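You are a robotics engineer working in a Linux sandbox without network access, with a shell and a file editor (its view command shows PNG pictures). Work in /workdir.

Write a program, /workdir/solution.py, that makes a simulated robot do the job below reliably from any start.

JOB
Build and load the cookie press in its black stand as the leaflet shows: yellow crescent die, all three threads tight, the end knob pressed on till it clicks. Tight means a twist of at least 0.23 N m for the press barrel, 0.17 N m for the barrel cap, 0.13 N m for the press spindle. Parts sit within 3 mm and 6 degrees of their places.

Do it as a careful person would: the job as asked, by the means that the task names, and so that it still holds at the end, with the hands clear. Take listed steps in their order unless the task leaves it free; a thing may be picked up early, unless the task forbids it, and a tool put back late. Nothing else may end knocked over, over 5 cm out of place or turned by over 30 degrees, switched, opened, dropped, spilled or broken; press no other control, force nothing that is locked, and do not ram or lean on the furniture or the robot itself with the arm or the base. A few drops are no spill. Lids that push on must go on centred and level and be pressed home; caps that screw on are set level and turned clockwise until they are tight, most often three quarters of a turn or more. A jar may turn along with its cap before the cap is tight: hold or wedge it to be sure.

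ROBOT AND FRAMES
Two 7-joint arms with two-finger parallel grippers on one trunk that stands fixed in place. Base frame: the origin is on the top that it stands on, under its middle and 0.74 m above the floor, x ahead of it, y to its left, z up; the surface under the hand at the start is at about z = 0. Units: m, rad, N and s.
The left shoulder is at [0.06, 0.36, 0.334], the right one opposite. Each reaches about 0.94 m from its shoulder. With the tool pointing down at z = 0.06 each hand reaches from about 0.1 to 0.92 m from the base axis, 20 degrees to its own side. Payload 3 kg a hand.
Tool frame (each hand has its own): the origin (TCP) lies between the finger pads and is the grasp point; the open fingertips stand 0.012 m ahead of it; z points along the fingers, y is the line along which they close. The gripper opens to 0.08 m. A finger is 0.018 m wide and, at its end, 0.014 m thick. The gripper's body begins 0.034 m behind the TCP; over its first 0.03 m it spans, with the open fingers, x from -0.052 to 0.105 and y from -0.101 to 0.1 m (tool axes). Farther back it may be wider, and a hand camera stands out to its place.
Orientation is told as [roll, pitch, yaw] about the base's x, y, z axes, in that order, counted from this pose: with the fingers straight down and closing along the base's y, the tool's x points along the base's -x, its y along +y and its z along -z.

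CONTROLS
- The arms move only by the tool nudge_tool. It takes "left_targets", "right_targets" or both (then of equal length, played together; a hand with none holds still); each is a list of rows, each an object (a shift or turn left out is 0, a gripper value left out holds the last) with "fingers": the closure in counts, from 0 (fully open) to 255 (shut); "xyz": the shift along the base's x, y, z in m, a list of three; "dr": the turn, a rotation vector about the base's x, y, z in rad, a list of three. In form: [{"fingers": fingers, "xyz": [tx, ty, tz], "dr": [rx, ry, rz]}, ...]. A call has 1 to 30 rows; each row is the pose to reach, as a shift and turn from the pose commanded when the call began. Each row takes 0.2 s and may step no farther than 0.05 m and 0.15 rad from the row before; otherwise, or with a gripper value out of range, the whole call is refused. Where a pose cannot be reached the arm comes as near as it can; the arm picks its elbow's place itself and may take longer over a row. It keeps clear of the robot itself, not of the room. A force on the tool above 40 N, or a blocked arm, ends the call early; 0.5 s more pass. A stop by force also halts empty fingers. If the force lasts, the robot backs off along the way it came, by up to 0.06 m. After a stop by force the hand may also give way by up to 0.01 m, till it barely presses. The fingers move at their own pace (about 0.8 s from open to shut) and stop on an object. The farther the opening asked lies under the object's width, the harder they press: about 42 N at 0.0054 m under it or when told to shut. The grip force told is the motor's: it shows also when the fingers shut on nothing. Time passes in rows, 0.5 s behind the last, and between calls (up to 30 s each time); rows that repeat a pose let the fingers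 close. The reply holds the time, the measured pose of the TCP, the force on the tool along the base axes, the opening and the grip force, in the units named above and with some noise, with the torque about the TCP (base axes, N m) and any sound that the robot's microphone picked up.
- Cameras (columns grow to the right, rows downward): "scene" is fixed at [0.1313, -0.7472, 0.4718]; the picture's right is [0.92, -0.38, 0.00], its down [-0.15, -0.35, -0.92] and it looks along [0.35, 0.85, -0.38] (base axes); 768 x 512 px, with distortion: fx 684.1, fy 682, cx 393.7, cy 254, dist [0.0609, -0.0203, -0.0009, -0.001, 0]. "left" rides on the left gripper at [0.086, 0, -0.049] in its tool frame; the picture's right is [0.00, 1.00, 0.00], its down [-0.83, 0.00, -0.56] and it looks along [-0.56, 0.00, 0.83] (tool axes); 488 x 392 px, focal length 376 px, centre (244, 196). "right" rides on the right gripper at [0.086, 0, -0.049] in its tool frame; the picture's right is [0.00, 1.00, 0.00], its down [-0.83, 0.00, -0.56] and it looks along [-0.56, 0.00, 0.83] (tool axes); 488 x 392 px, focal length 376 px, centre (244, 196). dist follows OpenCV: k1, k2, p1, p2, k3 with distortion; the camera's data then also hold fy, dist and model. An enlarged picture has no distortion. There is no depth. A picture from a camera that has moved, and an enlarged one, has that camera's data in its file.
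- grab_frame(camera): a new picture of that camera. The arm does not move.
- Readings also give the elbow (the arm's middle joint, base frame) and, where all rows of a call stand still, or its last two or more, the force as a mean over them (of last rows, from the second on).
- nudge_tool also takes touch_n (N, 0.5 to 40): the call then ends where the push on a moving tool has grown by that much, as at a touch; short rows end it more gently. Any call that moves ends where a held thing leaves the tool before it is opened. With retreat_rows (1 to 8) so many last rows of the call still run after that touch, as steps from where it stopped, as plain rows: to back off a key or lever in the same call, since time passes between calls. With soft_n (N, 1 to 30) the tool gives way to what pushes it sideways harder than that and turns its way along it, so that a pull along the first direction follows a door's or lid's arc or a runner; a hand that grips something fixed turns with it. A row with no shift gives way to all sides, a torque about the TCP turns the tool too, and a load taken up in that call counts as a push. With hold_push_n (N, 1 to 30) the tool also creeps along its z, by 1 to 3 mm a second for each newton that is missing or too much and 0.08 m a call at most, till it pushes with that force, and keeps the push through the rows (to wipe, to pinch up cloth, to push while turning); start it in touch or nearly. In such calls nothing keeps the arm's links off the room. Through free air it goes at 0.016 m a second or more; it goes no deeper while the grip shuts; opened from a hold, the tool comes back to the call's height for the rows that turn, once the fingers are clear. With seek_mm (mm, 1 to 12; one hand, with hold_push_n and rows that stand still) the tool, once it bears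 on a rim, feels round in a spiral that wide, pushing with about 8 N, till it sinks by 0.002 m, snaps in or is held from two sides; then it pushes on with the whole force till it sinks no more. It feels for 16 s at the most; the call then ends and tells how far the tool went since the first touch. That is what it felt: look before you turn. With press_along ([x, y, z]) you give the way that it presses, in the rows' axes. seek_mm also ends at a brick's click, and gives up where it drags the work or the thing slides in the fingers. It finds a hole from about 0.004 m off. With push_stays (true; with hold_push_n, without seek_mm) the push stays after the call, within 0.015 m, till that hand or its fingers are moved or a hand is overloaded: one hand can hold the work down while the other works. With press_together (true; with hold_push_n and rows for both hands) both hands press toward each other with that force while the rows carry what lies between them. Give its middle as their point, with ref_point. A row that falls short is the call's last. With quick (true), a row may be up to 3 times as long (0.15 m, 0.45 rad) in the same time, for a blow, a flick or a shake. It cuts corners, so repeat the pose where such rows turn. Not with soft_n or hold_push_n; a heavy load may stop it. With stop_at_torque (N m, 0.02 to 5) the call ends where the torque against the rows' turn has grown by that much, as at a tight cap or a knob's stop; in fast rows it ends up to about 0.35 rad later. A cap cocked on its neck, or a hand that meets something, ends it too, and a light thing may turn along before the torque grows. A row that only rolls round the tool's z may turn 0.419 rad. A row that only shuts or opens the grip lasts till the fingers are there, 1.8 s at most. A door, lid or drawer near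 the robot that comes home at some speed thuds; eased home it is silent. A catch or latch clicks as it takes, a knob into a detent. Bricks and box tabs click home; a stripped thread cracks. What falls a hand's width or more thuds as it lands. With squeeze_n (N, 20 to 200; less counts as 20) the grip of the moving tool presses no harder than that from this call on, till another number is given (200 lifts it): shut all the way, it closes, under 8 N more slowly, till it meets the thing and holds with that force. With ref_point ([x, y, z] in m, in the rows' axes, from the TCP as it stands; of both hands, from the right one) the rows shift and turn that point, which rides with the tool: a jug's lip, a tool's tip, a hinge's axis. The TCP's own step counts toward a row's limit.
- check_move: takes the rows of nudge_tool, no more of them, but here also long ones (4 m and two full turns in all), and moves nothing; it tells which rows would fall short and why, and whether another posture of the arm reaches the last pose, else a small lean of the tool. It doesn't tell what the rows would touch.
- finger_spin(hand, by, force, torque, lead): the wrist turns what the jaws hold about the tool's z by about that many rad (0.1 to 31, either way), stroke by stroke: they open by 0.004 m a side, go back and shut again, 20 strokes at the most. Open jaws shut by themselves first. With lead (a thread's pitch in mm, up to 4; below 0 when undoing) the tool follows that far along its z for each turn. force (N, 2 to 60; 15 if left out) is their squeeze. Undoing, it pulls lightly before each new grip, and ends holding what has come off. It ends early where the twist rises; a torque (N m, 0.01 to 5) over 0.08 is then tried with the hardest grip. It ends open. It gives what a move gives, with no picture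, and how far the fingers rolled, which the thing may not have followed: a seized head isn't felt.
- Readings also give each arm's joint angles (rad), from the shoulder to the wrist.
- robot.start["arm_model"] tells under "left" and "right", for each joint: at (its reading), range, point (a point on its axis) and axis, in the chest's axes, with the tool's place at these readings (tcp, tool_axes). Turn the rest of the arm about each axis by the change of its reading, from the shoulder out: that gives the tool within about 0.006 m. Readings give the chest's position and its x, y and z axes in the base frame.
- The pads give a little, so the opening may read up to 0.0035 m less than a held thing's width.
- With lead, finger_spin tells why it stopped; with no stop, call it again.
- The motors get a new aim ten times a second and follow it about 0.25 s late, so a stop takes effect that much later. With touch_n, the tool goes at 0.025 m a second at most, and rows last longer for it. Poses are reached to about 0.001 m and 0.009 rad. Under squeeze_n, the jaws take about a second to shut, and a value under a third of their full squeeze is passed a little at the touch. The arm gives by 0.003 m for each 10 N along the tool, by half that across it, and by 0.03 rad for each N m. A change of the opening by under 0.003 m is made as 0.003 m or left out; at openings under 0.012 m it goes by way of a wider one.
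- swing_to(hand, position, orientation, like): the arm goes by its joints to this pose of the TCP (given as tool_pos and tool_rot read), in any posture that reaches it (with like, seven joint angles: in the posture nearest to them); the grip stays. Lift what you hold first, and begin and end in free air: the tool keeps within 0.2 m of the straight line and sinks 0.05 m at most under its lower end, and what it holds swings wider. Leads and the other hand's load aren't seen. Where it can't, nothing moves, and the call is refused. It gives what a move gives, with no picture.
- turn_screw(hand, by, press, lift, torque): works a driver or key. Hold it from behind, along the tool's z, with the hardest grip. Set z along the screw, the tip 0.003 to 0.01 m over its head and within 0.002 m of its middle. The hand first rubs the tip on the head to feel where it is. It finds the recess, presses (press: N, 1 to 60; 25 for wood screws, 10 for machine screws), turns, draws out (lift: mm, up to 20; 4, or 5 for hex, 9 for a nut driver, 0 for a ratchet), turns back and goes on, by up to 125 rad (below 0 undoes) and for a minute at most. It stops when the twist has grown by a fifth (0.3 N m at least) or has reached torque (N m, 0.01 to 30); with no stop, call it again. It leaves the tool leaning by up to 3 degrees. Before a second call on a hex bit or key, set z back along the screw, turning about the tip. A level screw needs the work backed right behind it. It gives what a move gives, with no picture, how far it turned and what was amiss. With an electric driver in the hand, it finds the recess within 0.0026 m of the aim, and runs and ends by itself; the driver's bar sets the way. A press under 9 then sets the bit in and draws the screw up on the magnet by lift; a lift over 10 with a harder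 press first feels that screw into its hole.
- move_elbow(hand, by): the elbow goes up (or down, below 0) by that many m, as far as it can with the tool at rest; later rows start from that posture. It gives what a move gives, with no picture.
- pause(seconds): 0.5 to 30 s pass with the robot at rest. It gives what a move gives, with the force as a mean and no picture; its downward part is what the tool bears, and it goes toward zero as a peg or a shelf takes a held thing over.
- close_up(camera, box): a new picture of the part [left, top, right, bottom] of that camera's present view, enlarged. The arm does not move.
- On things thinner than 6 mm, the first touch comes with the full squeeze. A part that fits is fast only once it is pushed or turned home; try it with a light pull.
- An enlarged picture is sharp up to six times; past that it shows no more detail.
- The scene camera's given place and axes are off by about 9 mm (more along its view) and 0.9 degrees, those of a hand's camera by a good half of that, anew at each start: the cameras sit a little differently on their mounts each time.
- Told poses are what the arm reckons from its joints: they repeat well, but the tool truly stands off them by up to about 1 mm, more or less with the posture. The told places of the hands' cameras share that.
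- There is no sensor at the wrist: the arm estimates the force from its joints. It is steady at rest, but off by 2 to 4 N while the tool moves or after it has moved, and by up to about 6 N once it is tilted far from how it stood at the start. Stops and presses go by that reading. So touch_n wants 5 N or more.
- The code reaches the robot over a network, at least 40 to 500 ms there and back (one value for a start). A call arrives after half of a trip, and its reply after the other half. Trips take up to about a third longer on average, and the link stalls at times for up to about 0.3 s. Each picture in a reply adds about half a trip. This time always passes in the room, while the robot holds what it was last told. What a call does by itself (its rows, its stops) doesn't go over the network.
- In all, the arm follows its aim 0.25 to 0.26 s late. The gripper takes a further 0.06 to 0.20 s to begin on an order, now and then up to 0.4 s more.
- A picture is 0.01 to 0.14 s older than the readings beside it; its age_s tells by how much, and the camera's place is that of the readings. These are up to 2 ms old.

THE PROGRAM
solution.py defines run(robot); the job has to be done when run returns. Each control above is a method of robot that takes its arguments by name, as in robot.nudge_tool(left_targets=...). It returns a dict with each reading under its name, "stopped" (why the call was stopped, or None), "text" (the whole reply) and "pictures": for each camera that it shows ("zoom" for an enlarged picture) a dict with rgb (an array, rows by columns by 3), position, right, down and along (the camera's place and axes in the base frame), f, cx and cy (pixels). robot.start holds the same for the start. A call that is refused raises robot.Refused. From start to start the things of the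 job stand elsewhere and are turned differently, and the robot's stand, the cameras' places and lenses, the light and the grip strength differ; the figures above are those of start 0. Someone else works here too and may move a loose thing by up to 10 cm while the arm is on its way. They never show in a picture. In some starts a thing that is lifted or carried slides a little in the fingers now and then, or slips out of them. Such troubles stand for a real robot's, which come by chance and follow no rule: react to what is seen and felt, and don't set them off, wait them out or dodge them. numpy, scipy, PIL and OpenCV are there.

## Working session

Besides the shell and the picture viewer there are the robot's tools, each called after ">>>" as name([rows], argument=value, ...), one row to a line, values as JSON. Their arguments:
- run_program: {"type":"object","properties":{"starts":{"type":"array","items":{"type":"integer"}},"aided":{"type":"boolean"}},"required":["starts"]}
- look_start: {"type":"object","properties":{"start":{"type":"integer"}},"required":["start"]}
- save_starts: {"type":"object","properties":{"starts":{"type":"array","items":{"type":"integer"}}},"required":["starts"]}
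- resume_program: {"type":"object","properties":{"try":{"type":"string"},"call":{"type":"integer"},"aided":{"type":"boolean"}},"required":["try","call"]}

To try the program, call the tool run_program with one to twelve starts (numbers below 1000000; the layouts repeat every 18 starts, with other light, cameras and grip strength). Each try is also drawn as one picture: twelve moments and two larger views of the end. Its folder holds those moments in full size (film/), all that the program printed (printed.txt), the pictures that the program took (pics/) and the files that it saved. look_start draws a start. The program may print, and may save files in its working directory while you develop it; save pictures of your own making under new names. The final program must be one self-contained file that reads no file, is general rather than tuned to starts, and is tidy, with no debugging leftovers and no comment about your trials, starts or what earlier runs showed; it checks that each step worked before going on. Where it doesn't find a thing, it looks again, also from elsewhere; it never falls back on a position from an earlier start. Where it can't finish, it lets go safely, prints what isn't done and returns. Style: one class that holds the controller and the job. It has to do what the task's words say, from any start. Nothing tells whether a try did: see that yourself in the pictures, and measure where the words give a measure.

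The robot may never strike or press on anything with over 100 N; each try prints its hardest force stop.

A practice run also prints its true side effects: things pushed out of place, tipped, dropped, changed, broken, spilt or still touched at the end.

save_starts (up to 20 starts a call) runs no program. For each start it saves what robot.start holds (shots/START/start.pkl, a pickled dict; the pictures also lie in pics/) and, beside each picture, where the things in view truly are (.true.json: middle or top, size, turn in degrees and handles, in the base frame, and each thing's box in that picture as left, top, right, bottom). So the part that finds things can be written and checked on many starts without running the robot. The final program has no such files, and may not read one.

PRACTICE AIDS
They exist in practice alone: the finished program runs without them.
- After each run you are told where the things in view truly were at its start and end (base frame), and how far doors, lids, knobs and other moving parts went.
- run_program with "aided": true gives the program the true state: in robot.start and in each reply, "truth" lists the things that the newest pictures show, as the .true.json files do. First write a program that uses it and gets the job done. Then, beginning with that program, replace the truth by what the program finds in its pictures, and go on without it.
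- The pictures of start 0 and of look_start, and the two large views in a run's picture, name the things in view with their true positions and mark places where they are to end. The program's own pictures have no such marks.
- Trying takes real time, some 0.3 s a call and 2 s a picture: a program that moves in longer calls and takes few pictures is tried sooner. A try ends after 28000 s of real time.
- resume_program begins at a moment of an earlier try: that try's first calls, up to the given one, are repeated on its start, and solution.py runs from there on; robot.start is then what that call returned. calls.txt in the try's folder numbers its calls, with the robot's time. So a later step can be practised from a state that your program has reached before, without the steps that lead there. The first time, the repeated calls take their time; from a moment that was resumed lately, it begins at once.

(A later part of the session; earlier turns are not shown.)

```bash
cd /workdir; ls runs | tail -20; nproc; free -g | head -2; grep -v "no way" runs/023_start1/log.txt | cut -c1-230
```

```text
017_start0
017_start1
017_start10
017_start11
017_start15
017_start16
017_start5
017_start7
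018_start0
018_start2
018_start3
018_start7
019_start3
020_start0
021_start3
022_start3
023_start1
023_start10
023_start11
023_start5
2
               total        used        free      shared  buff/cache   available
Mem:               3           0           3           0           0           3
  40   54 calibrate left None 
  53   77 calibrate right [0.3297 -0.0202 0.0000 t0.0 y-0.0] 
  80  113 calibrate left [0.3307 -0.0201 0.0000 t0.0 y-0.1] 
  92  135 calibrate right [0.3297 -0.0201 0.0000 t0.0 y-0.1] 
  92  135 map_table 8 views; missing []; leaflets ['[0.4840 -0.0200 0.0000 t0.0 y-7.0]', '[0.5400 0.6700 0.0000 t0.0 y0.0]'] (8s)
 102  161 study ring mid [0.3708 0.0817 0.0181] t0.0 y-151.0 true [0.37, 0.082, 0.018] t0 y-31.0 share 0.65 
 108  176 approach right tool [0.3714 0.0827 0.0291 t10.0 y-121.0] grip [-2.4 -0.0 20.8 | 9.9 0.0 -149.6] direct True 
 118  188 pick open 0.0555 force 33.0 grip [-2.8 0.0 21.3 | 10.1 -0.0 -149.4] 
 124  194 check_grip [-3.0 0.1 21.3 | 10.9 -0.0 -149.3] mid [ 0.3302 -0.0203  0.0333] true [0.33, -0.02, 0.033] t0 y-30.0 share 0.77 
 126  198 glide right goal [0.3308 -0.0192 0.0235 t10.9 y-119.9] at [0.3301 -0.0186 0.0283 t10.8 y-119.9] touch F[0.0, -0.6, 1.7] 
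 136  213 study ring mid [ 0.3311 -0.0201  0.0155] t1.3 y-150.5 true [0.33, -0.02, 0.016] t0 y-30.0 share 0.63 
 145  235 study die mid [0.2446 0.1731 0.018 ] t0.0 y-117.1 true [0.245, 0.173, 0.018] t0 y-92.0 share 0.83 
 147  240 approach right tool [0.2454 0.1740 0.0254 t10.0 y-132.1] grip [-0.4 0.0 9.5 | 9.9 0.0 164.8] direct True 
 158  253 pick open 0.0430 force 33.1 grip [0.0 0.0 9.8 | 9.9 0.0 164.8] 
 163  258 check_grip [0.6 -0.0 9.5 | 4.5 -0.0 165.0] mid [ 0.3299 -0.0201  0.0406] true [0.33, -0.02, 0.04] t1 y-95.0 share 0.70 
 165  261 glide right goal [0.3311 -0.0191 0.0402 t4.5 y-135.0] at [0.3308 -0.0193 0.0398 t4.3 y-135.0]  F[0.3, 2.1, 1.0] 
 175  276 study die mid [ 0.3315 -0.019   0.0106] t3.2 y-120.1 true [0.331, -0.019, 0.011] t0 y-94.0 share 0.79 
 184  298 study barrel mid [0.38   0.3654 0.0252] t92.8 y82.4 true [0.38, 0.365, 0.025] t93 y-135.0 share 0.39 
 189  313 approach left tool [0.4069 0.3563 0.0319 t32.5 y-4.1] grip [-71.9 0.0 22.2 | 56.4 0.0 106.0] direct False 
 195  319 glide left goal [0.4075 0.3556 0.0316 t32.5 y-4.0] at [0.4079 0.3534 0.0345 t32.4 y-4.0] touch F[0.3, 0.7, -2.1] 
   !!! Trying again: the fingers did not get round the barrel
 205  340 study barrel mid [0.3801 0.3651 0.0253] t92.8 y85.1 true [0.38, 0.365, 0.025] t93 y-135.0 share 0.39 
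 206  345 approach right tool [0.4086 0.3559 0.0316 t37.2 y-178.8] grip [68.6 0.0 34.5 | -53.8 0.0 -7.2] direct False 
 213  353 glide right goal [0.4088 0.3566 0.0313 t37.7 y-177.9] at [0.4100 0.3550 0.0339 t37.6 y-177.9] touch F[-1.7, 1.8, 0.5] 
   !!! Trying again: the fingers did not get round the barrel
 223  374 study barrel mid [0.3801 0.3653 0.0253] t93.2 y86.1 true [0.38, 0.365, 0.025] t93 y-135.0 share 0.39 
 224  379 approach left tool [0.4102 0.3565 0.0307 t43.8 y7.7] grip [-63.2 0.0 46.0 | 49.6 0.0 175.1] direct False 
          last look: shift [ 1.3 -0.4 -0.2] share 0.54
 229  384 glide left goal [0.4108 0.3563 0.0306 t43.5 y7.8] at [0.4141 0.3525 0.0357 t43.8 y7.7] touch F[2.0, 0.7, -0.8] 
   !!! Trying again: the fingers did not get round the barrel
 239  405 study barrel mid [0.38   0.3653 0.0254] t92.9 y118.4 true [0.38, 0.365, 0.025] t93 y-135.0 share 0.40 
 244  420 shove done 
 254  439 study barrel mid [0.4056 0.368  0.0253] t92.3 y115.8 true [0.405, 0.37, 0.025] t93 y-100.0 share 0.30 
 256  449 approach left tool [0.4389 0.3641 0.0299 t53.9 y-166.1] grip [46.9 -0.0 65.4 | -36.8 0.0 14.2] direct False 
          last look: shift [-0.6  0.6 -0. ] share 0.36
          last look: shift [ 0.4  0.1 -0. ] share 0.44
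 267  462 pick open 0.0455 force 32.5 grip [46.6 0.0 65.1 | -36.9 0.0 13.7] 
 268  464 call heard: thud / stopped (left hand): the held thing left the tool; the commanded pose is now the measured one 
   !!! Trying again: the left arm was stopped on its way: stopped (left hand): the held thing left the tool; the commanded pose is now the measured one
 296  500 map_table 12 views; missing []; leaflets ['[0.4840 -0.0200 0.0000 t0.0 y-7.0]', '[0.5400 0.6700 0.0000 t0.0 y0.0]'] (9s)
 303  519 study barrel mid [0.4819 0.249  0.0259] t92.5 y121.3 true [0.481, 0.249, 0.025] t93 y-58.0 share 0.35 
 307  533 approach left tool [0.5081 0.2649 0.0300 t42.5 y-148.7] grip [55.9 -0.0 53.9 | -43.9 0.0 -90.0] direct False 
          last look: shift [-0.7  0.9  0. ] share 0.44
 316  544 pick open 0.0450 force 33.0 grip [56.0 0.0 54.6 | -43.9 0.0 -90.0] 
 317  546 glide left goal [0.5659 0.3010 0.1036 t42.6 y-149.1] at [0.5644 0.2999 0.1021 t42.6 y-149.1] ft hand): the arm was blocked (hand on something outside); the command F[-0.8, 1.0, 1.0] 
 318  548 glide left goal [0.5877 0.3137 0.1316 t42.6 y-149.1] at [0.5639 0.2999 0.1028 t42.8 y-149.0] ft hand): the arm was blocked (hand on something outside); the command F[1.7, 0.1, 0.3] 
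 319  549 glide left goal [0.5873 0.3137 0.1321 t42.8 y-149.0] at [0.5628 0.3002 0.1036 t43.0 y-149.0] ft hand): the arm was blocked (hand on something outside); the command F[2.3, 0.4, 2.1] 
 320  550 glide left goal [0.5863 0.3140 0.1329 t43.0 y-149.0] at [0.5617 0.3000 0.1048 t43.3 y-148.9] ft hand): the arm was blocked (hand on something outside); the command F[1.4, 1.1, 1.0] 
 321  552 glide left goal [0.5854 0.3138 0.1339 t43.3 y-148.9] at [0.5606 0.3003 0.1058 t43.6 y-149.0] ft hand): the arm was blocked (hand on something outside); the command F[3.1, 1.2, 1.3] 
 322  553 glide left goal [0.5845 0.3141 0.1348 t43.6 y-149.0] at [0.5601 0.3001 0.1064 t43.8 y-148.9] ft hand): the arm was blocked (hand on something outside); the command F[2.1, 1.1, 2.5] 
 323  554 glide left goal [0.5841 0.3139 0.1353 t43.8 y-148.9] at [0.5593 0.3002 0.1072 t44.0 y-148.9] ft hand): the arm was blocked (hand on something outside); the command F[1.2, 1.6, 2.8] 
 324  555 glide left goal [0.5835 0.3139 0.1360 t44.0 y-148.9] at [0.5584 0.3003 0.1081 t44.2 y-148.8] ft hand): the arm was blocked (hand on something outside); the command F[0.4, 0.2, 1.8] 
 325  557 glide left goal [0.5827 0.3140 0.1368 t44.2 y-148.8] at [0.5573 0.3000 0.1096 t44.6 y-148.7] ft hand): the arm was blocked (hand on something outside); the command F[1.3, 0.6, 1.6] 
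 326  558 glide left goal [0.5818 0.3138 0.1381 t44.6 y-148.7] at [0.5564 0.3002 0.1102 t44.8 y-148.6] ft hand): the arm was blocked (hand on something outside); the command F[3.0, -0.4, 2.2] 
 327  560 glide left goal [0.5810 0.3140 0.1386 t44.8 y-148.6] at [0.5437 0.2996 0.1110 t45.0 y-148.6] ft hand): the arm was blocked (hand on something outside); the command F[0.5, 0.8, 0.9] 
 328  562 glide left goal [0.5684 0.3133 0.1393 t45.0 y-148.6] at [0.5544 0.3061 0.1251 t45.4 y-148.5] ft hand): the arm was blocked (hand on something outside); the command F[-0.4, 0.1, 2.1] 
 329  563 glide left goal [0.5794 0.3198 0.1532 t45.4 y-148.5] at [0.5538 0.3061 0.1257 t45.5 y-148.4] ft hand): the arm was blocked (hand on something outside); the command F[-0.8, 1.0, 2.7] 
 330  564 glide left goal [0.5789 0.3198 0.1537 t45.5 y-148.4] at [0.5532 0.3061 0.1264 t45.8 y-148.3] ft hand): the arm was blocked (hand on something outside); the command F[0.4, 0.8, 2.7] 
 331  565 glide left goal [0.5784 0.3198 0.1543 t45.8 y-148.3] at [0.5526 0.3062 0.1273 t45.8 y-148.3] ft hand): the arm was blocked (hand on something outside); the command F[1.9, 1.1, 2.3] 
 332  567 glide left goal [0.5779 0.3198 0.1552 t45.8 y-148.3] at [0.5516 0.3064 0.1283 t46.2 y-148.2] ft hand): the arm was blocked (hand on something outside); the command F[1.6, 1.3, 1.5] 
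 333  568 glide left goal [0.5770 0.3201 0.1560 t46.2 y-148.2] at [0.5507 0.3065 0.1291 t46.4 y-148.2] ft hand): the arm was blocked (hand on something outside); the command F[2.0, 0.6, 1.1] 
 334  569 glide left goal [0.5762 0.3201 0.1567 t46.4 y-148.2] at [0.5503 0.3066 0.1299 t46.6 y-148.1] ft hand): the arm was blocked (hand on something outside); the command F[1.3, 1.3, 2.8] 
 335  571 glide left goal [0.5759 0.3203 0.1574 t46.6 y-148.1] at [0.5494 0.3066 0.1308 t46.9 y-148.1] ft hand): the arm was blocked (hand on something outside); the command F[1.8, 1.7, 2.8] 
 336  572 glide left goal [0.5752 0.3202 0.1581 t46.9 y-148.1] at [0.5489 0.3068 0.1316 t47.1 y-148.0] ft hand): the arm was blocked (hand on something outside); the command F[1.3, 0.8, 2.9] 
 337  573 glide left goal [0.5748 0.3205 0.1588 t47.1 y-148.0] at [0.5479 0.3068 0.1323 t47.3 y-148.0] ft hand): the arm was blocked (hand on something outside); the command F[2.1, 0.6, 1.6] 
 338  574 glide left goal [0.5739 0.3204 0.1594 t47.3 y-148.0] at [0.5475 0.3070 0.1332 t47.5 y-147.9] ft hand): the arm was blocked (hand on something outside); the command F[2.5, 0.7, 1.4] 
 339  576 glide left goal [0.5736 0.3206 0.1602 t47.5 y-147.9] at [0.5466 0.3067 0.1339 t47.7 y-147.9] ft hand): the arm was blocked (hand on something outside); the command F[1.6, 1.1, 1.6] 
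 340  577 glide left goal [0.5729 0.3203 0.1608 t47.7 y-147.9] at [0.5463 0.3065 0.1345 t47.8 y-147.8] ft hand): the arm was blocked (hand on something outside); the command F[0.6, 0.6, 2.7] 
 341  578 glide left goal [0.5726 0.3201 0.1614 t47.8 y-147.8] at [0.5456 0.3070 0.1352 t48.0 y-147.8] ft hand): the arm was blocked (hand on something outside); the command F[1.3, 1.3, 2.0] 
 342  579 glide left goal [0.5720 0.3206 0.1620 t48.0 y-147.8] at [0.5450 0.3073 0.1359 t48.2 y-147.8] ft hand): the arm was blocked (hand on something outside); the command F[0.8, -0.1, 2.5] 
 343  580 glide left goal [0.5716 0.3208 0.1626 t48.2 y-147.8] at [0.5442 0.3073 0.1363 t48.4 y-147.7] ft hand): the arm was blocked (hand on something outside); the command F[1.2, 0.9, 2.1] 
 344  582 glide left goal [0.5709 0.3209 0.1628 t48.4 y-147.7] at [0.5434 0.3075 0.1374 t48.6 y-147.7] ft hand): the arm was blocked (hand on something outside); the command F[1.1, 1.2, 2.5] 
 345  583 glide left goal [0.5702 0.3210 0.1639 t48.6 y-147.7] at [0.5428 0.3075 0.1379 t48.7 y-147.6] ft hand): the arm was blocked (hand on something outside); the command F[2.1, 0.8, 2.0] 
 346  584 glide left goal [0.5697 0.3209 0.1643 t48.7 y-147.6] at [0.5421 0.3076 0.1387 t49.0 y-147.6] ft hand): the arm was blocked (hand on something outside); the command F[1.0, 1.1, 0.3] 
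 347  585 glide left goal [0.5691 0.3210 0.1650 t49.0 y-147.6] at [0.5414 0.3079 0.1396 t49.2 y-147.5] ft hand): the arm was blocked (hand on something outside); the command F[1.5, 1.1, 1.2] 
 348  586 glide left goal [0.5685 0.3213 0.1658 t49.2 y-147.5] at [0.5406 0.3080 0.1402 t49.3 y-147.5] ft hand): the arm was blocked (hand on something outside); the command F[1.6, 0.3, 0.9] 
 349  588 glide left goal [0.5678 0.3214 0.1663 t49.3 y-147.5] at [0.5399 0.3082 0.1409 t49.6 y-147.5] ft hand): the arm was blocked (hand on something outside); the command F[1.1, 0.5, 1.3] 
 350  589 glide left goal [0.5673 0.3215 0.1668 t49.6 y-147.5] at [0.5392 0.3084 0.1417 t49.7 y-147.4] ft hand): the arm was blocked (hand on something outside); the command F[1.2, 1.5, 1.1] 
 351  590 glide left goal [0.5667 0.3217 0.1676 t49.7 y-147.4] at [0.5384 0.3086 0.1425 t49.9 y-147.3] ft hand): the arm was blocked (hand on something outside); the command F[1.9, 1.8, 1.8] 
 352  591 glide left goal [0.5660 0.3219 0.1683 t49.9 y-147.3] at [0.5376 0.3088 0.1435 t50.1 y-147.3] ft hand): the arm was blocked (hand on something outside); the command F[1.0, 0.8, 2.4] 
 353  593 glide left goal [0.5653 0.3220 0.1691 t50.1 y-147.3] at [0.5366 0.3089 0.1442 t50.4 y-147.3] ft hand): the arm was blocked (hand on something outside); the command F[1.2, 1.0, 2.2] 
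 354  594 glide left goal [0.5645 0.3221 0.1697 t50.4 y-147.3] at [0.5360 0.3089 0.1447 t50.6 y-147.2] ft hand): the arm was blocked (hand on something outside); the command F[1.7, 0.9, 2.0] 
 355  595 glide left goal [0.5640 0.3220 0.1701 t50.6 y-147.2] at [0.5355 0.3094 0.1456 t50.7 y-147.2] ft hand): the arm was blocked (hand on something outside); the command F[1.6, 1.7, 1.1] 
 356  596 glide left goal [0.5635 0.3225 0.1709 t50.7 y-147.2] at [0.5348 0.3097 0.1464 t50.9 y-147.2] ft hand): the arm was blocked (hand on something outside); the command F[2.6, 0.8, 0.7] 
   !!! Trying again: there is no room to put the barrel down
 359  601 glide left goal [0.5627 0.3224 0.2219 t50.9 y-147.2] at [0.5344 0.3099 0.1974 t51.1 y-147.1] ft hand): the arm was blocked (hand on something outside); the command F[1.5, 0.3, 2.1] 
 360  602 glide left goal [0.5627 0.3229 0.2225 t51.1 y-147.1] at [0.5340 0.3099 0.1979 t51.2 y-147.1] ft hand): the arm was blocked (hand on something outside); the command F[1.9, 1.2, 2.1] 
 361  603 glide left goal [0.5623 0.3229 0.2230 t51.2 y-147.1] at [0.5336 0.3100 0.1986 t51.4 y-147.0] ft hand): the arm was blocked (hand on something outside); the command F[1.1, 1.6, 1.8] 
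 362  605 glide left goal [0.5620 0.3230 0.2235 t51.4 y-147.0] at [0.5328 0.3104 0.1994 t51.6 y-147.0] ft hand): the arm was blocked (hand on something outside); the command F[0.3, 0.5, 1.5] 
 363  606 glide left goal [0.5614 0.3233 0.2242 t51.6 y-147.0] at [0.5321 0.3103 0.2003 t51.8 y-146.9] ft hand): the arm was blocked (hand on something outside); the command F[2.2, 0.4, 2.2] 
 364  607 glide left goal [0.5608 0.3233 0.2250 t51.8 y-146.9] at [0.5317 0.3107 0.2010 t52.0 y-146.9] ft hand): the arm was blocked (hand on something outside); the command F[2.1, 0.3, 2.1] 
 365  608 glide left goal [0.5605 0.3236 0.2256 t52.0 y-146.9] at [0.5312 0.3108 0.2018 t52.2 y-146.8] ft hand): the arm was blocked (hand on something outside); the command F[0.7, 1.3, 1.7] 
 366  610 glide left goal [0.5601 0.3236 0.2263 t52.2 y-146.8] at [0.5303 0.3112 0.2023 t52.3 y-146.7] ft hand): the arm was blocked (hand on something outside); the command F[1.6, 0.9, 1.7] 
 367  611 glide left goal [0.5592 0.3240 0.2267 t52.3 y-146.7] at [0.5298 0.3114 0.2033 t52.5 y-146.7] ft hand): the arm was blocked (hand on something outside); the command F[1.7, 1.4, 2.3] 
 368  612 glide left goal [0.5589 0.3241 0.2277 t52.5 y-146.7] at [0.5291 0.3122 0.2042 t52.8 y-146.6] ft hand): the arm was blocked (hand on something outside); the command F[1.6, 0.4, 2.3] 
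 369  613 glide left goal [0.5583 0.3250 0.2284 t52.8 y-146.6] at [0.5283 0.3119 0.2050 t52.9 y-146.5] ft hand): the arm was blocked (hand on something outside); the command F[1.1, 0.6, 2.5] 
 370  615 glide left goal [0.5576 0.3246 0.2291 t52.9 y-146.5] at [0.5277 0.3123 0.2059 t53.2 y-146.5] ft hand): the arm was blocked (hand on something outside); the command F[1.6, 1.4, 2.2] 
 371  616 glide left goal [0.5571 0.3249 0.2299 t53.2 y-146.5] at [0.5272 0.3126 0.2064 t53.3 y-146.4] ft hand): the arm was blocked (hand on something outside); the command F[2.1, 1.3, 0.9] 
 372  617 glide left goal [0.5567 0.3252 0.2303 t53.3 y-146.4] at [0.5270 0.3127 0.2070 t53.4 y-146.4] ft hand): the arm was blocked (hand on something outside); the command F[1.3, 1.2, 2.0] 
< truncated lines 123-282 >
... [0.5051 0.3658 0.5298 t89.3 y-83.9] at [0.4656 0.3597 0.5292 t89.3 y-84.0] ft hand): the arm was blocked (hand on something outside); the command F[2.3, -0.4, 2.5] 
 536  821 glide left goal [0.5052 0.3656 0.5297 t89.3 y-84.0] at [0.4656 0.3597 0.5292 t89.3 y-84.0] ft hand): the arm was blocked (hand on something outside); the command F[3.1, -0.5, 2.4] 
 537  822 glide left goal [0.5052 0.3656 0.5297 t89.3 y-84.0] at [0.4656 0.3597 0.5294 t89.3 y-83.9] ft hand): the arm was blocked (hand on something outside); the command F[3.6, -1.5, 1.2] 
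 538  823 glide left goal [0.5052 0.3656 0.5299 t89.3 y-83.9] at [0.4656 0.3596 0.5293 t89.3 y-83.9] ft hand): the arm was blocked (hand on something outside); the command F[3.2, -1.0, 2.3] 
 539  824 glide left goal [0.5051 0.3656 0.5298 t89.3 y-83.9] at [0.4656 0.3596 0.5293 t89.3 y-83.9] ft hand): the arm was blocked (hand on something outside); the command F[2.5, -1.0, 2.3] 
 540  825 glide left goal [0.5051 0.3656 0.5298 t89.3 y-83.9] at [0.4656 0.3596 0.5293 t89.3 y-83.9] ft hand): the arm was blocked (hand on something outside); the command F[2.1, -1.3, 2.3] 
 541  827 glide left goal [0.5051 0.3656 0.5298 t89.3 y-83.9] at [0.4656 0.3596 0.5292 t89.3 y-83.9] ft hand): the arm was blocked (hand on something outside); the command F[1.5, -1.3, 2.2] 
 542  828 glide left goal [0.5051 0.3656 0.5297 t89.3 y-83.9] at [0.4656 0.3597 0.5293 t89.3 y-83.9] ft hand): the arm was blocked (hand on something outside); the command F[1.6, -0.7, 1.4] 
 543  829 glide left goal [0.5051 0.3657 0.5298 t89.3 y-83.9] at [0.4656 0.3597 0.5293 t89.3 y-83.9] ft hand): the arm was blocked (hand on something outside); the command F[1.4, -1.2, 2.2] 
 544  830 glide left goal [0.5051 0.3657 0.5298 t89.3 y-83.9] at [0.4656 0.3597 0.5293 t89.3 y-83.9] ft hand): the arm was blocked (hand on something outside); the command F[1.9, -0.5, 1.9] 
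 545  831 glide left goal [0.5051 0.3657 0.5298 t89.3 y-83.9] at [0.4656 0.3596 0.5293 t89.3 y-83.9] ft hand): the arm was blocked (hand on something outside); the command F[1.7, -1.0, 2.4] 
 546  832 glide left goal [0.5051 0.3656 0.5298 t89.3 y-83.9] at [0.4656 0.3597 0.5293 t89.3 y-83.9] ft hand): the arm was blocked (hand on something outside); the command F[1.9, 0.3, 2.3] 
 547  834 glide left goal [0.5051 0.3657 0.5298 t89.3 y-83.9] at [0.4656 0.3598 0.5294 t89.3 y-83.8] ft hand): the arm was blocked (hand on something outside); the command F[3.0, 0.1, -1.4] 
 548  840 glide left goal [0.5051 0.3658 0.5299 t89.3 y-83.8] at [0.4654 0.3597 0.5367 t89.4 y-79.7] ft hand): the arm was blocked (hand on something outside); the command F[2.0, -1.0, 3.6] 
 549  842 glide left goal [0.5049 0.3657 0.5363 t89.4 y-79.7] at [0.4655 0.3597 0.5367 t89.4 y-79.6] ft hand): the arm was blocked (hand on something outside); the command F[1.8, -1.2, 4.0] 
 550  843 glide left goal [0.5050 0.3658 0.5363 t89.4 y-79.6] at [0.4655 0.3597 0.5367 t89.4 y-79.7] ft hand): the arm was blocked (hand on something outside); the command F[2.6, -1.8, 5.1] 
 551  844 glide left goal [0.5050 0.3657 0.5363 t89.4 y-79.7] at [0.4655 0.3597 0.5367 t89.4 y-79.7] ft hand): the arm was blocked (hand on something outside); the command F[2.0, -1.4, 4.8] 
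 552  845 glide left goal [0.5050 0.3657 0.5363 t89.4 y-79.7] at [0.4655 0.3597 0.5367 t89.4 y-79.7] ft hand): the arm was blocked (hand on something outside); the command F[1.6, -0.9, 4.0] 
 553  846 glide left goal [0.5050 0.3658 0.5363 t89.4 y-79.7] at [0.4655 0.3597 0.5367 t89.4 y-79.7] ft hand): the arm was blocked (hand on something outside); the command F[2.1, -0.9, 2.8] 
 554  847 glide left goal [0.5050 0.3657 0.5363 t89.4 y-79.7] at [0.4655 0.3597 0.5367 t89.4 y-79.7] ft hand): the arm was blocked (hand on something outside); the command F[2.1, -0.8, 3.0] 
 555  849 glide left goal [0.5050 0.3658 0.5363 t89.4 y-79.7] at [0.4655 0.3597 0.5367 t89.4 y-79.7] ft hand): the arm was blocked (hand on something outside); the command F[1.4, -0.8, 2.8] 
 556  850 glide left goal [0.5050 0.3657 0.5363 t89.4 y-79.7] at [0.4655 0.3597 0.5367 t89.4 y-79.6] ft hand): the arm was blocked (hand on something outside); the command F[1.0, -0.5, 2.4] 
 557  851 glide left goal [0.5050 0.3658 0.5363 t89.4 y-79.6] at [0.4655 0.3596 0.5367 t89.4 y-79.6] ft hand): the arm was blocked (hand on something outside); the command F[1.3, -0.2, 2.4] 
 558  852 glide left goal [0.5050 0.3657 0.5363 t89.4 y-79.6] at [0.4655 0.3596 0.5367 t89.4 y-79.6] ft hand): the arm was blocked (hand on something outside); the command F[1.7, -0.6, 3.2] 
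 559  853 glide left goal [0.5050 0.3657 0.5363 t89.4 y-79.6] at [0.4655 0.3596 0.5367 t89.4 y-79.6] ft hand): the arm was blocked (hand on something outside); the command F[1.4, -0.7, 3.1] 
 560  854 glide left goal [0.5050 0.3657 0.5363 t89.4 y-79.6] at [0.4655 0.3596 0.5367 t89.4 y-79.6] ft hand): the arm was blocked (hand on something outside); the command F[2.1, -1.2, 2.4] 
 561  856 glide left goal [0.5050 0.3657 0.5363 t89.4 y-79.6] at [0.4655 0.3596 0.5367 t89.4 y-79.6] ft hand): the arm was blocked (hand on something outside); the command F[2.6, -0.5, 3.5] 
 562  857 glide left goal [0.5050 0.3657 0.5363 t89.4 y-79.6] at [0.4655 0.3596 0.5367 t89.4 y-79.6] ft hand): the arm was blocked (hand on something outside); the command F[2.3, 0.1, 3.5] 
 563  858 glide left goal [0.5050 0.3657 0.5363 t89.4 y-79.6] at [0.4655 0.3596 0.5367 t89.4 y-79.6] ft hand): the arm was blocked (hand on something outside); the command F[1.8, 0.0, 3.3] 
 564  859 glide left goal [0.5050 0.3658 0.5363 t89.4 y-79.6] at [0.4655 0.3596 0.5367 t89.4 y-79.6] ft hand): the arm was blocked (hand on something outside); the command F[1.9, 0.1, 3.2] 
 565  860 glide left goal [0.5050 0.3657 0.5363 t89.4 y-79.6] at [0.4655 0.3597 0.5367 t89.4 y-79.6] ft hand): the arm was blocked (hand on something outside); the command F[2.6, -0.7, 3.6] 
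 566  861 glide left goal [0.5050 0.3658 0.5363 t89.4 y-79.6] at [0.4655 0.3597 0.5367 t89.4 y-79.6] ft hand): the arm was blocked (hand on something outside); the command F[2.5, -0.4, 2.8] 
   !!! Trying again: there is no room to put the barrel down
 568  864 glide left goal [0.4655 0.3597 0.5866 t89.4 y-79.7] at [0.4655 0.3597 0.5367 t89.4 y-79.6] ft hand): the arm was blocked (hand on something outside); the command F[2.6, -0.6, 2.0] 
 569  865 glide left goal [0.5050 0.3658 0.5363 t89.4 y-79.6] at [0.4655 0.3596 0.5367 t89.4 y-79.6] ft hand): the arm was blocked (hand on something outside); the command F[2.4, -0.9, 3.0] 
 570  866 glide left goal [0.5050 0.3657 0.5363 t89.4 y-79.6] at [0.4655 0.3596 0.5367 t89.4 y-79.6] ft hand): the arm was blocked (hand on something outside); the command F[2.3, -0.9, 2.8] 
 571  867 glide left goal [0.5050 0.3657 0.5363 t89.4 y-79.6] at [0.4655 0.3596 0.5367 t89.4 y-79.6] ft hand): the arm was blocked (hand on something outside); the command F[3.2, -1.7, 3.2] 
 572  868 glide left goal [0.5050 0.3657 0.5363 t89.4 y-79.6] at [0.4655 0.3596 0.5366 t89.4 y-79.7] ft hand): the arm was blocked (hand on something outside); the command F[3.1, -1.4, 3.6] 
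 573  870 glide left goal [0.5050 0.3656 0.5362 t89.4 y-79.7] at [0.4655 0.3596 0.5367 t89.4 y-79.6] ft hand): the arm was blocked (hand on something outside); the command F[2.7, -0.8, 3.5] 
 574  871 glide left goal [0.5050 0.3657 0.5363 t89.4 y-79.6] at [0.4655 0.3596 0.5367 t89.4 y-79.6] ft hand): the arm was blocked (hand on something outside); the command F[2.6, -0.6, 3.6] 
 575  872 glide left goal [0.5050 0.3658 0.5363 t89.4 y-79.6] at [0.4655 0.3596 0.5367 t89.4 y-79.6] ft hand): the arm was blocked (hand on something outside); the command F[3.6, -0.1, 3.3] 
 576  873 glide left goal [0.5050 0.3657 0.5363 t89.4 y-79.6] at [0.4655 0.3596 0.5367 t89.4 y-79.6] ft hand): the arm was blocked (hand on something outside); the command F[3.2, 0.0, 3.2] 
 577  875 glide left goal [0.5050 0.3658 0.5363 t89.4 y-79.6] at [0.4655 0.3597 0.5367 t89.4 y-79.6] ft hand): the arm was blocked (hand on something outside); the command F[2.8, -0.6, 3.2] 
 578  876 glide left goal [0.5050 0.3658 0.5363 t89.4 y-79.6] at [0.4655 0.3596 0.5367 t89.4 y-79.6] ft hand): the arm was blocked (hand on something outside); the command F[1.6, -0.2, 3.5] 
 579  877 glide left goal [0.5050 0.3658 0.5363 t89.4 y-79.6] at [0.4655 0.3597 0.5367 t89.4 y-79.6] ft hand): the arm was blocked (hand on something outside); the command F[2.0, -0.1, 3.4] 
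 580  878 glide left goal [0.5050 0.3659 0.5363 t89.4 y-79.6] at [0.4655 0.3597 0.5367 t89.4 y-79.7] ft hand): the arm was blocked (hand on something outside); the command F[2.1, -0.3, 3.5] 
 581  879 glide left goal [0.5050 0.3658 0.5363 t89.4 y-79.7] at [0.4655 0.3597 0.5367 t89.4 y-79.6] ft hand): the arm was blocked (hand on something outside); the command F[2.4, -1.1, 4.3] 
 582  880 glide left goal [0.5050 0.3658 0.5363 t89.4 y-79.6] at [0.4655 0.3597 0.5367 t89.4 y-79.7] ft hand): the arm was blocked (hand on something outside); the command F[2.2, -0.7, 4.2] 
 583  882 glide left goal [0.5050 0.3657 0.5363 t89.4 y-79.7] at [0.4655 0.3597 0.5367 t89.4 y-79.7] ft hand): the arm was blocked (hand on something outside); the command F[2.1, -0.8, 4.8] 
 584  883 glide left goal [0.5050 0.3657 0.5363 t89.4 y-79.7] at [0.4655 0.3597 0.5366 t89.4 y-79.7] ft hand): the arm was blocked (hand on something outside); the command F[2.4, -1.2, 5.4] 
 585  884 glide left goal [0.5050 0.3657 0.5362 t89.4 y-79.7] at [0.4655 0.3597 0.5366 t89.4 y-79.7] ft hand): the arm was blocked (hand on something outside); the command F[2.3, -1.2, 5.1] 
 586  885 glide left goal [0.5050 0.3657 0.5362 t89.4 y-79.7] at [0.4655 0.3597 0.5367 t89.4 y-79.7] ft hand): the arm was blocked (hand on something outside); the command F[1.2, -1.3, 4.0] 
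 587  886 glide left goal [0.5050 0.3657 0.5363 t89.4 y-79.7] at [0.4655 0.3597 0.5367 t89.4 y-79.7] ft hand): the arm was blocked (hand on something outside); the command F[1.9, -0.8, 4.5] 
 588  888 glide left goal [0.5050 0.3658 0.5363 t89.4 y-79.7] at [0.4655 0.3597 0.5366 t89.4 y-79.7] ft hand): the arm was blocked (hand on something outside); the command F[2.7, -1.4, 4.5] 
 589  889 glide left goal [0.5050 0.3658 0.5362 t89.4 y-79.7] at [0.4655 0.3597 0.5366 t89.4 y-79.7] ft hand): the arm was blocked (hand on something outside); the command F[2.6, -0.2, 4.1] 
 590  890 glide left goal [0.5050 0.3658 0.5362 t89.4 y-79.7] at [0.4655 0.3597 0.5367 t89.4 y-79.7] ft hand): the arm was blocked (hand on something outside); the command F[3.0, 0.0, 3.6] 
 591  891 glide left goal [0.5050 0.3658 0.5363 t89.4 y-79.7] at [0.4655 0.3597 0.5366 t89.4 y-79.7] ft hand): the arm was blocked (hand on something outside); the command F[2.8, -0.7, 4.6] 
 592  892 glide left goal [0.5050 0.3658 0.5362 t89.4 y-79.7] at [0.4655 0.3597 0.5366 t89.4 y-79.7] ft hand): the arm was blocked (hand on something outside); the command F[2.0, -0.8, 4.2] 
 593  894 glide left goal [0.5050 0.3658 0.5362 t89.4 y-79.7] at [0.4655 0.3597 0.5366 t89.4 y-79.7] ft hand): the arm was blocked (hand on something outside); the command F[3.0, -0.8, 4.5] 
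 594  895 glide left goal [0.5050 0.3658 0.5362 t89.4 y-79.7] at [0.4655 0.3597 0.5366 t89.4 y-79.7] ft hand): the arm was blocked (hand on something outside); the command F[2.9, -0.5, 4.6] 
 595  896 glide left goal [0.5050 0.3658 0.5362 t89.4 y-79.7] at [0.4655 0.3597 0.5366 t89.4 y-79.7] ft hand): the arm was blocked (hand on something outside); the command F[3.1, -0.8, 4.9] 
 596  897 glide left goal [0.5050 0.3657 0.5362 t89.4 y-79.7] at [0.4655 0.3597 0.5367 t89.4 y-79.7] ft hand): the arm was blocked (hand on something outside); the command F[2.5, -0.8, 4.2] 
 597  898 glide left goal [0.5050 0.3657 0.5363 t89.4 y-79.7] at [0.4655 0.3597 0.5366 t89.4 y-79.7] ft hand): the arm was blocked (hand on something outside); the command F[2.1, -0.2, 3.8] 
 598  899 glide left goal [0.5050 0.3657 0.5362 t89.4 y-79.7] at [0.4655 0.3597 0.5367 t89.4 y-79.7] ft hand): the arm was blocked (hand on something outside); the command F[1.8, -0.8, 4.2] 
 599  900 glide left goal [0.5050 0.3658 0.5363 t89.4 y-79.7] at [0.4655 0.3597 0.5366 t89.4 y-79.7] ft hand): the arm was blocked (hand on something outside); the command F[1.9, -1.3, 3.7] 
 600  902 glide left goal [0.5050 0.3657 0.5362 t89.4 y-79.7] at [0.4655 0.3597 0.5367 t89.4 y-79.7] ft hand): the arm was blocked (hand on something outside); the command F[2.3, -0.6, 3.0] 
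 601  903 glide left goal [0.5050 0.3657 0.5363 t89.4 y-79.7] at [0.4655 0.3597 0.5366 t89.4 y-79.7] ft hand): the arm was blocked (hand on something outside); the command F[2.3, -0.3, 2.2] 
 602  904 glide left goal [0.5050 0.3657 0.5362 t89.4 y-79.7] at [0.4655 0.3597 0.5366 t89.4 y-79.7] ft hand): the arm was blocked (hand on something outside); the command F[1.9, -0.3, 2.8] 
 603  905 glide left goal [0.5050 0.3658 0.5362 t89.4 y-79.7] at [0.4655 0.3597 0.5366 t89.4 y-79.7] ft hand): the arm was blocked (hand on something outside); the command F[2.4, 0.1, 2.7] 
 604  906 glide left goal [0.5050 0.3658 0.5362 t89.4 y-79.7] at [0.4655 0.3597 0.5366 t89.4 y-79.7] ft hand): the arm was blocked (hand on something outside); the command F[3.3, -0.1, 2.8] 
 605  907 glide left goal [0.5050 0.3658 0.5362 t89.4 y-79.7] at [0.4655 0.3597 0.5366 t89.4 y-79.7] ft hand): the arm was blocked (hand on something outside); the command F[2.8, 0.3, 3.0] 
 606  909 glide left goal [0.5050 0.3657 0.5362 t89.4 y-79.7] at [0.4655 0.3597 0.5366 t89.4 y-79.7] ft hand): the arm was blocked (hand on something outside); the command F[2.6, -0.3, 2.5] 
 607  910 glide left goal [0.5050 0.3658 0.5362 t89.4 y-79.7] at [0.4655 0.3597 0.5366 t89.4 y-79.7] ft hand): the arm was blocked (hand on something outside); the command F[2.6, -0.4, 2.6] 
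 608  911 glide left goal [0.5050 0.3657 0.5362 t89.4 y-79.7] at [0.4655 0.3597 0.5366 t89.4 y-79.7] ft hand): the arm was blocked (hand on something outside); the command F[3.5, -0.6, 2.7] 
   !!! Trying again: there is no room to put the barrel down
   !!! Not done: barrel, dough, piston, cap, spindle, handle, knob (the barrel could not be fitted)
 610  914 glide left goal [0.4655 0.3597 0.0100 t89.4 y-79.7] at [0.4653 0.3597 0.5271 t89.3 y-79.3] ft hand): the arm was blocked; the commanded pose is now the measured  F[2.8, 1.4, 5.4] 
 611  915 call the left wrist leant on something, up to 5 N / heard: thud / hardest press of base, trunk or arm so far: 283 N / stops so far: 283 
 612  918 glide left goal [0.5147 0.3672 0.5265 t89.3 y-79.3] at [0.4668 0.3612 0.5284 t89.3 y-79.7] ft hand): the arm was blocked (hand on something outside); the command F[2.2, -0.1, 5.1] 
 613  919 glide left goal [0.5064 0.3669 0.5279 t89.3 y-79.7] at [0.4666 0.3621 0.5290 t89.1 y-79.5] ft hand): the arm was blocked (hand on something outside); the command F[1.9, 0.1, 4.7] 
```

```bash
cd /workdir; grep -v "no way" runs/023_start11/log.txt | awk '/study knob/{f=1} f' | cut -c1-190 | head -80
```

```text
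 468 1025 study knob mid [ 0.2358 -0.3348  0.0088] t179.2 y-14.3 true [0.236, -0.335, 0.009] t180 y-119.0 share 0.77 
 470 1032 approach left tool [0.2382 -0.3343 0.0143 t20.2 y10.6] grip [-3.1 0.0 -1.5 | 19.6 0.0 -153.4] direct False 
 480 1043 pick open 0.0193 force 25.6 grip [-3.3 0.0 -0.8 | 19.5 -0.0 -153.4] 
 484 1049 check_grip [-3.4 0.0 -1.0 | 19.4 -0.0 -153.4] mid [ 0.2756 -0.1078  0.0592] true [0.276, -0.107, 0.06] t110 y15.0 share 0.53 
 487 1054 glide left goal [0.2784 -0.1121 0.0178 t50.1 y120.0] at [0.2781 -0.1121 0.0232 t50.2 y120.0] touch F[0.5, -0.8, 0.9] 
 489 1058 put_down done 
 496 1069 study knob unknown true [0.282, -0.11, 0.018] t88 y37.0 share 0.38 
 524 1110 map_table 12 views; missing []; leaflets ['[0.4600 0.0320 0.0000 t0.0 y-5.0]', '[0.4900 0.7220 0.0000 t0.0 y0.0]'] (6s)
 532 1126 study knob mid [ 0.2826 -0.1106  0.0177] t87.8 y-149.6 true [0.282, -0.11, 0.018] t88 y37.0 share 0.65 
 537 1147 approach left tool [0.2834 -0.1121 0.0242 t22.2 y-59.5] grip [8.5 0.0 3.9 | -53.8 0.0 -90.1] direct False (6s)
 548 1160 pick open 0.0191 force 25.6 grip [8.5 0.0 3.9 | -53.8 0.0 -90.1] 
 551 1163 check_grip [8.5 -0.0 4.3 | -53.9 0.0 -90.1] mid [ 0.3081 -0.1557  0.0578] true [0.308, -0.156, 0.059] t90 y30.0 share 0.81 
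 553 1167 glide left goal [0.3087 -0.1572 0.0190 t20.0 y-60.0] at [0.3083 -0.1572 0.0241 t20.0 y-60.1] touch F[0.0, 1.1, 2.4] 
 555 1171 put_down done 
 561 1183 study knob mid [ 0.3081 -0.1567  0.0177] t87.4 y-150.0 true [0.308, -0.156, 0.018] t88 y35.0 share 0.69 
 562 1191 approach left tool [0.3091 -0.1535 0.0268 t16.6 y122.6] grip [-8.9 -0.0 11.1 | 56.4 0.0 92.7] direct False 
          last look: shift [ 0.2  0.1 -0. ] share 0.08
   !!! Trying again: the knob is no longer where it was
 571 1206 study knob unknown true [0.27, -0.246, 0.017] t180 y-102.0 share 0.06 
 599 1244 map_table 12 views; missing []; leaflets ['[0.4600 0.0320 0.0000 t0.0 y-5.0]', '[0.4900 0.7220 0.0000 t0.0 y0.0]'] (6s)
 605 1259 study knob mid [ 0.2694 -0.2463  0.0168] t179.4 y28.8 true [0.27, -0.246, 0.017] t180 y-102.0 share 0.72 
 606 1263 approach left tool [0.2718 -0.2471 0.0223 t20.6 y-18.9] grip [-3.1 0.0 -1.5 | 19.6 0.0 130.7] direct False 
          last look: shift [-0.1  0.2  0. ] share 0.22
   !!! Trying again: the knob is no longer where it was
 617 1276 study knob mid [ 0.2698 -0.2461  0.017 ] t178.9 y43.1 true [0.27, -0.246, 0.017] t180 y-102.0 share 0.70 
 618 1285 approach left tool [0.2715 -0.2477 0.0226 t18.9 y-42.8] grip [-3.1 0.0 -1.5 | 19.6 0.0 93.9] direct False 
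 629 1297 pick open 0.0191 force 26.0 grip [-2.9 0.0 -1.4 | 19.6 0.0 94.0] 
 633 1304 check_grip [-2.9 -0.0 -1.3 | 19.5 0.0 94.0] mid [ 0.2918 -0.108   0.0594] true [0.292, -0.108, 0.059] t111 y41.0 share 0.58 
 635 1309 glide left goal [0.2943 -0.1120 0.0171 t50.0 y120.0] at [0.2945 -0.1123 0.0234 t49.9 y119.3] touch F[0.5, -0.4, 1.2] 
 637 1312 put_down done 
 644 1324 study knob unknown true [0.295, -0.113, 0.018] t88 y30.0 share 0.38 
 672 1363 map_table 12 views; missing []; leaflets ['[0.4600 0.0320 0.0000 t0.0 y-5.0]', '[0.4900 0.7220 0.0000 t0.0 y0.0]'] (6s)
 679 1378 study knob mid [ 0.2954 -0.1136  0.0175] t88.1 y-150.8 true [0.295, -0.113, 0.018] t88 y30.0 share 0.64 
 683 1397 approach left tool [0.2962 -0.1150 0.0240 t21.9 y-60.8] grip [8.5 0.0 3.9 | -53.8 -0.0 -90.1] direct False (5s)
 693 1409 pick open 0.0191 force 26.0 grip [9.2 0.0 3.9 | -53.8 -0.0 -90.0] 
 696 1412 check_grip [9.0 -0.1 3.8 | -53.8 0.0 -90.0] mid [ 0.2446 -0.1399  0.058 ] true [0.244, -0.14, 0.059] t90 y31.0 share 0.76 
 698 1416 glide left goal [0.2444 -0.1406 0.0187 t20.0 y-60.0] at [0.2440 -0.1407 0.0242 t20.2 y-60.1] touch F[-1.2, -0.3, 3.2] 
 700 1420 put_down done 
 706 1433 study knob mid [ 0.244  -0.1406  0.0178] t89.1 y-148.8 true [0.244, -0.14, 0.018] t88 y30.0 share 0.64 
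 711 1470 approach left tool [0.2486 -0.1435 0.0268 t18.5 y118.6] grip [-4.9 -0.0 8.6 | 56.4 -0.0 87.3] direct False (22s)
 717 1475 glide left goal [0.2485 -0.1428 0.0267 t18.4 y118.5] at [0.2497 -0.1435 0.0294 t18.7 y118.5] touch F[1.0, -1.5, 0.8] 
 721 1482 pick open 0.0191 force 25.7 grip [-4.2 0.0 11.6 | 56.4 0.0 87.2] 
 724 1485 check_grip [-4.8 0.0 11.0 | 56.3 0.0 87.1] mid [ 0.2926 -0.173   0.0584] true [0.293, -0.173, 0.058] t89 y29.0 share 0.55 
 726 1488 glide left goal [0.2949 -0.1771 0.0238 t10.0 y120.0] at [0.2947 -0.1769 0.0301 t10.0 y119.8] touch F[0.8, -0.9, 1.9] 
 728 1492 put_down done 
 734 1501 study knob mid [ 0.2951 -0.1721  0.0174] t87.8 y-151.9 true [0.295, -0.172, 0.018] t88 y30.0 share 0.69 
 740 1519 approach right tool [0.2924 -0.1676 0.0230 t37.8 y-59.7] grip [6.9 0.0 12.8 | -43.9 0.0 -57.9] direct True (4s)
 749 1530 pick open 0.0189 force 26.1 grip [7.2 0.0 13.2 | -44.0 -0.0 -58.1] 
 755 1540 check_grip [7.1 -0.0 13.6 | -43.5 0.0 -57.7] mid [0.2798 0.0302 0.2344] true [0.28, 0.03, 0.235] t1 y48.0 share 0.89 
 757 1544 glide right goal [0.2854 0.0283 0.2167 t49.4 y-15.8] at [0.2852 0.0279 0.2209 t49.6 y-15.9] touch F[-0.4, 0.8, 3.4] 
 759 1548 call heard: snap 
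 759 1548 press {} at [0.2869 0.0288 0.2196 t49.8 y-15.7] heard: snap 
 765 1558 study knob mid [0.2804 0.0304 0.2131] t3.4 y-178.7 true [0.28, 0.031, 0.214] t0 y47.0 share 0.56 
```

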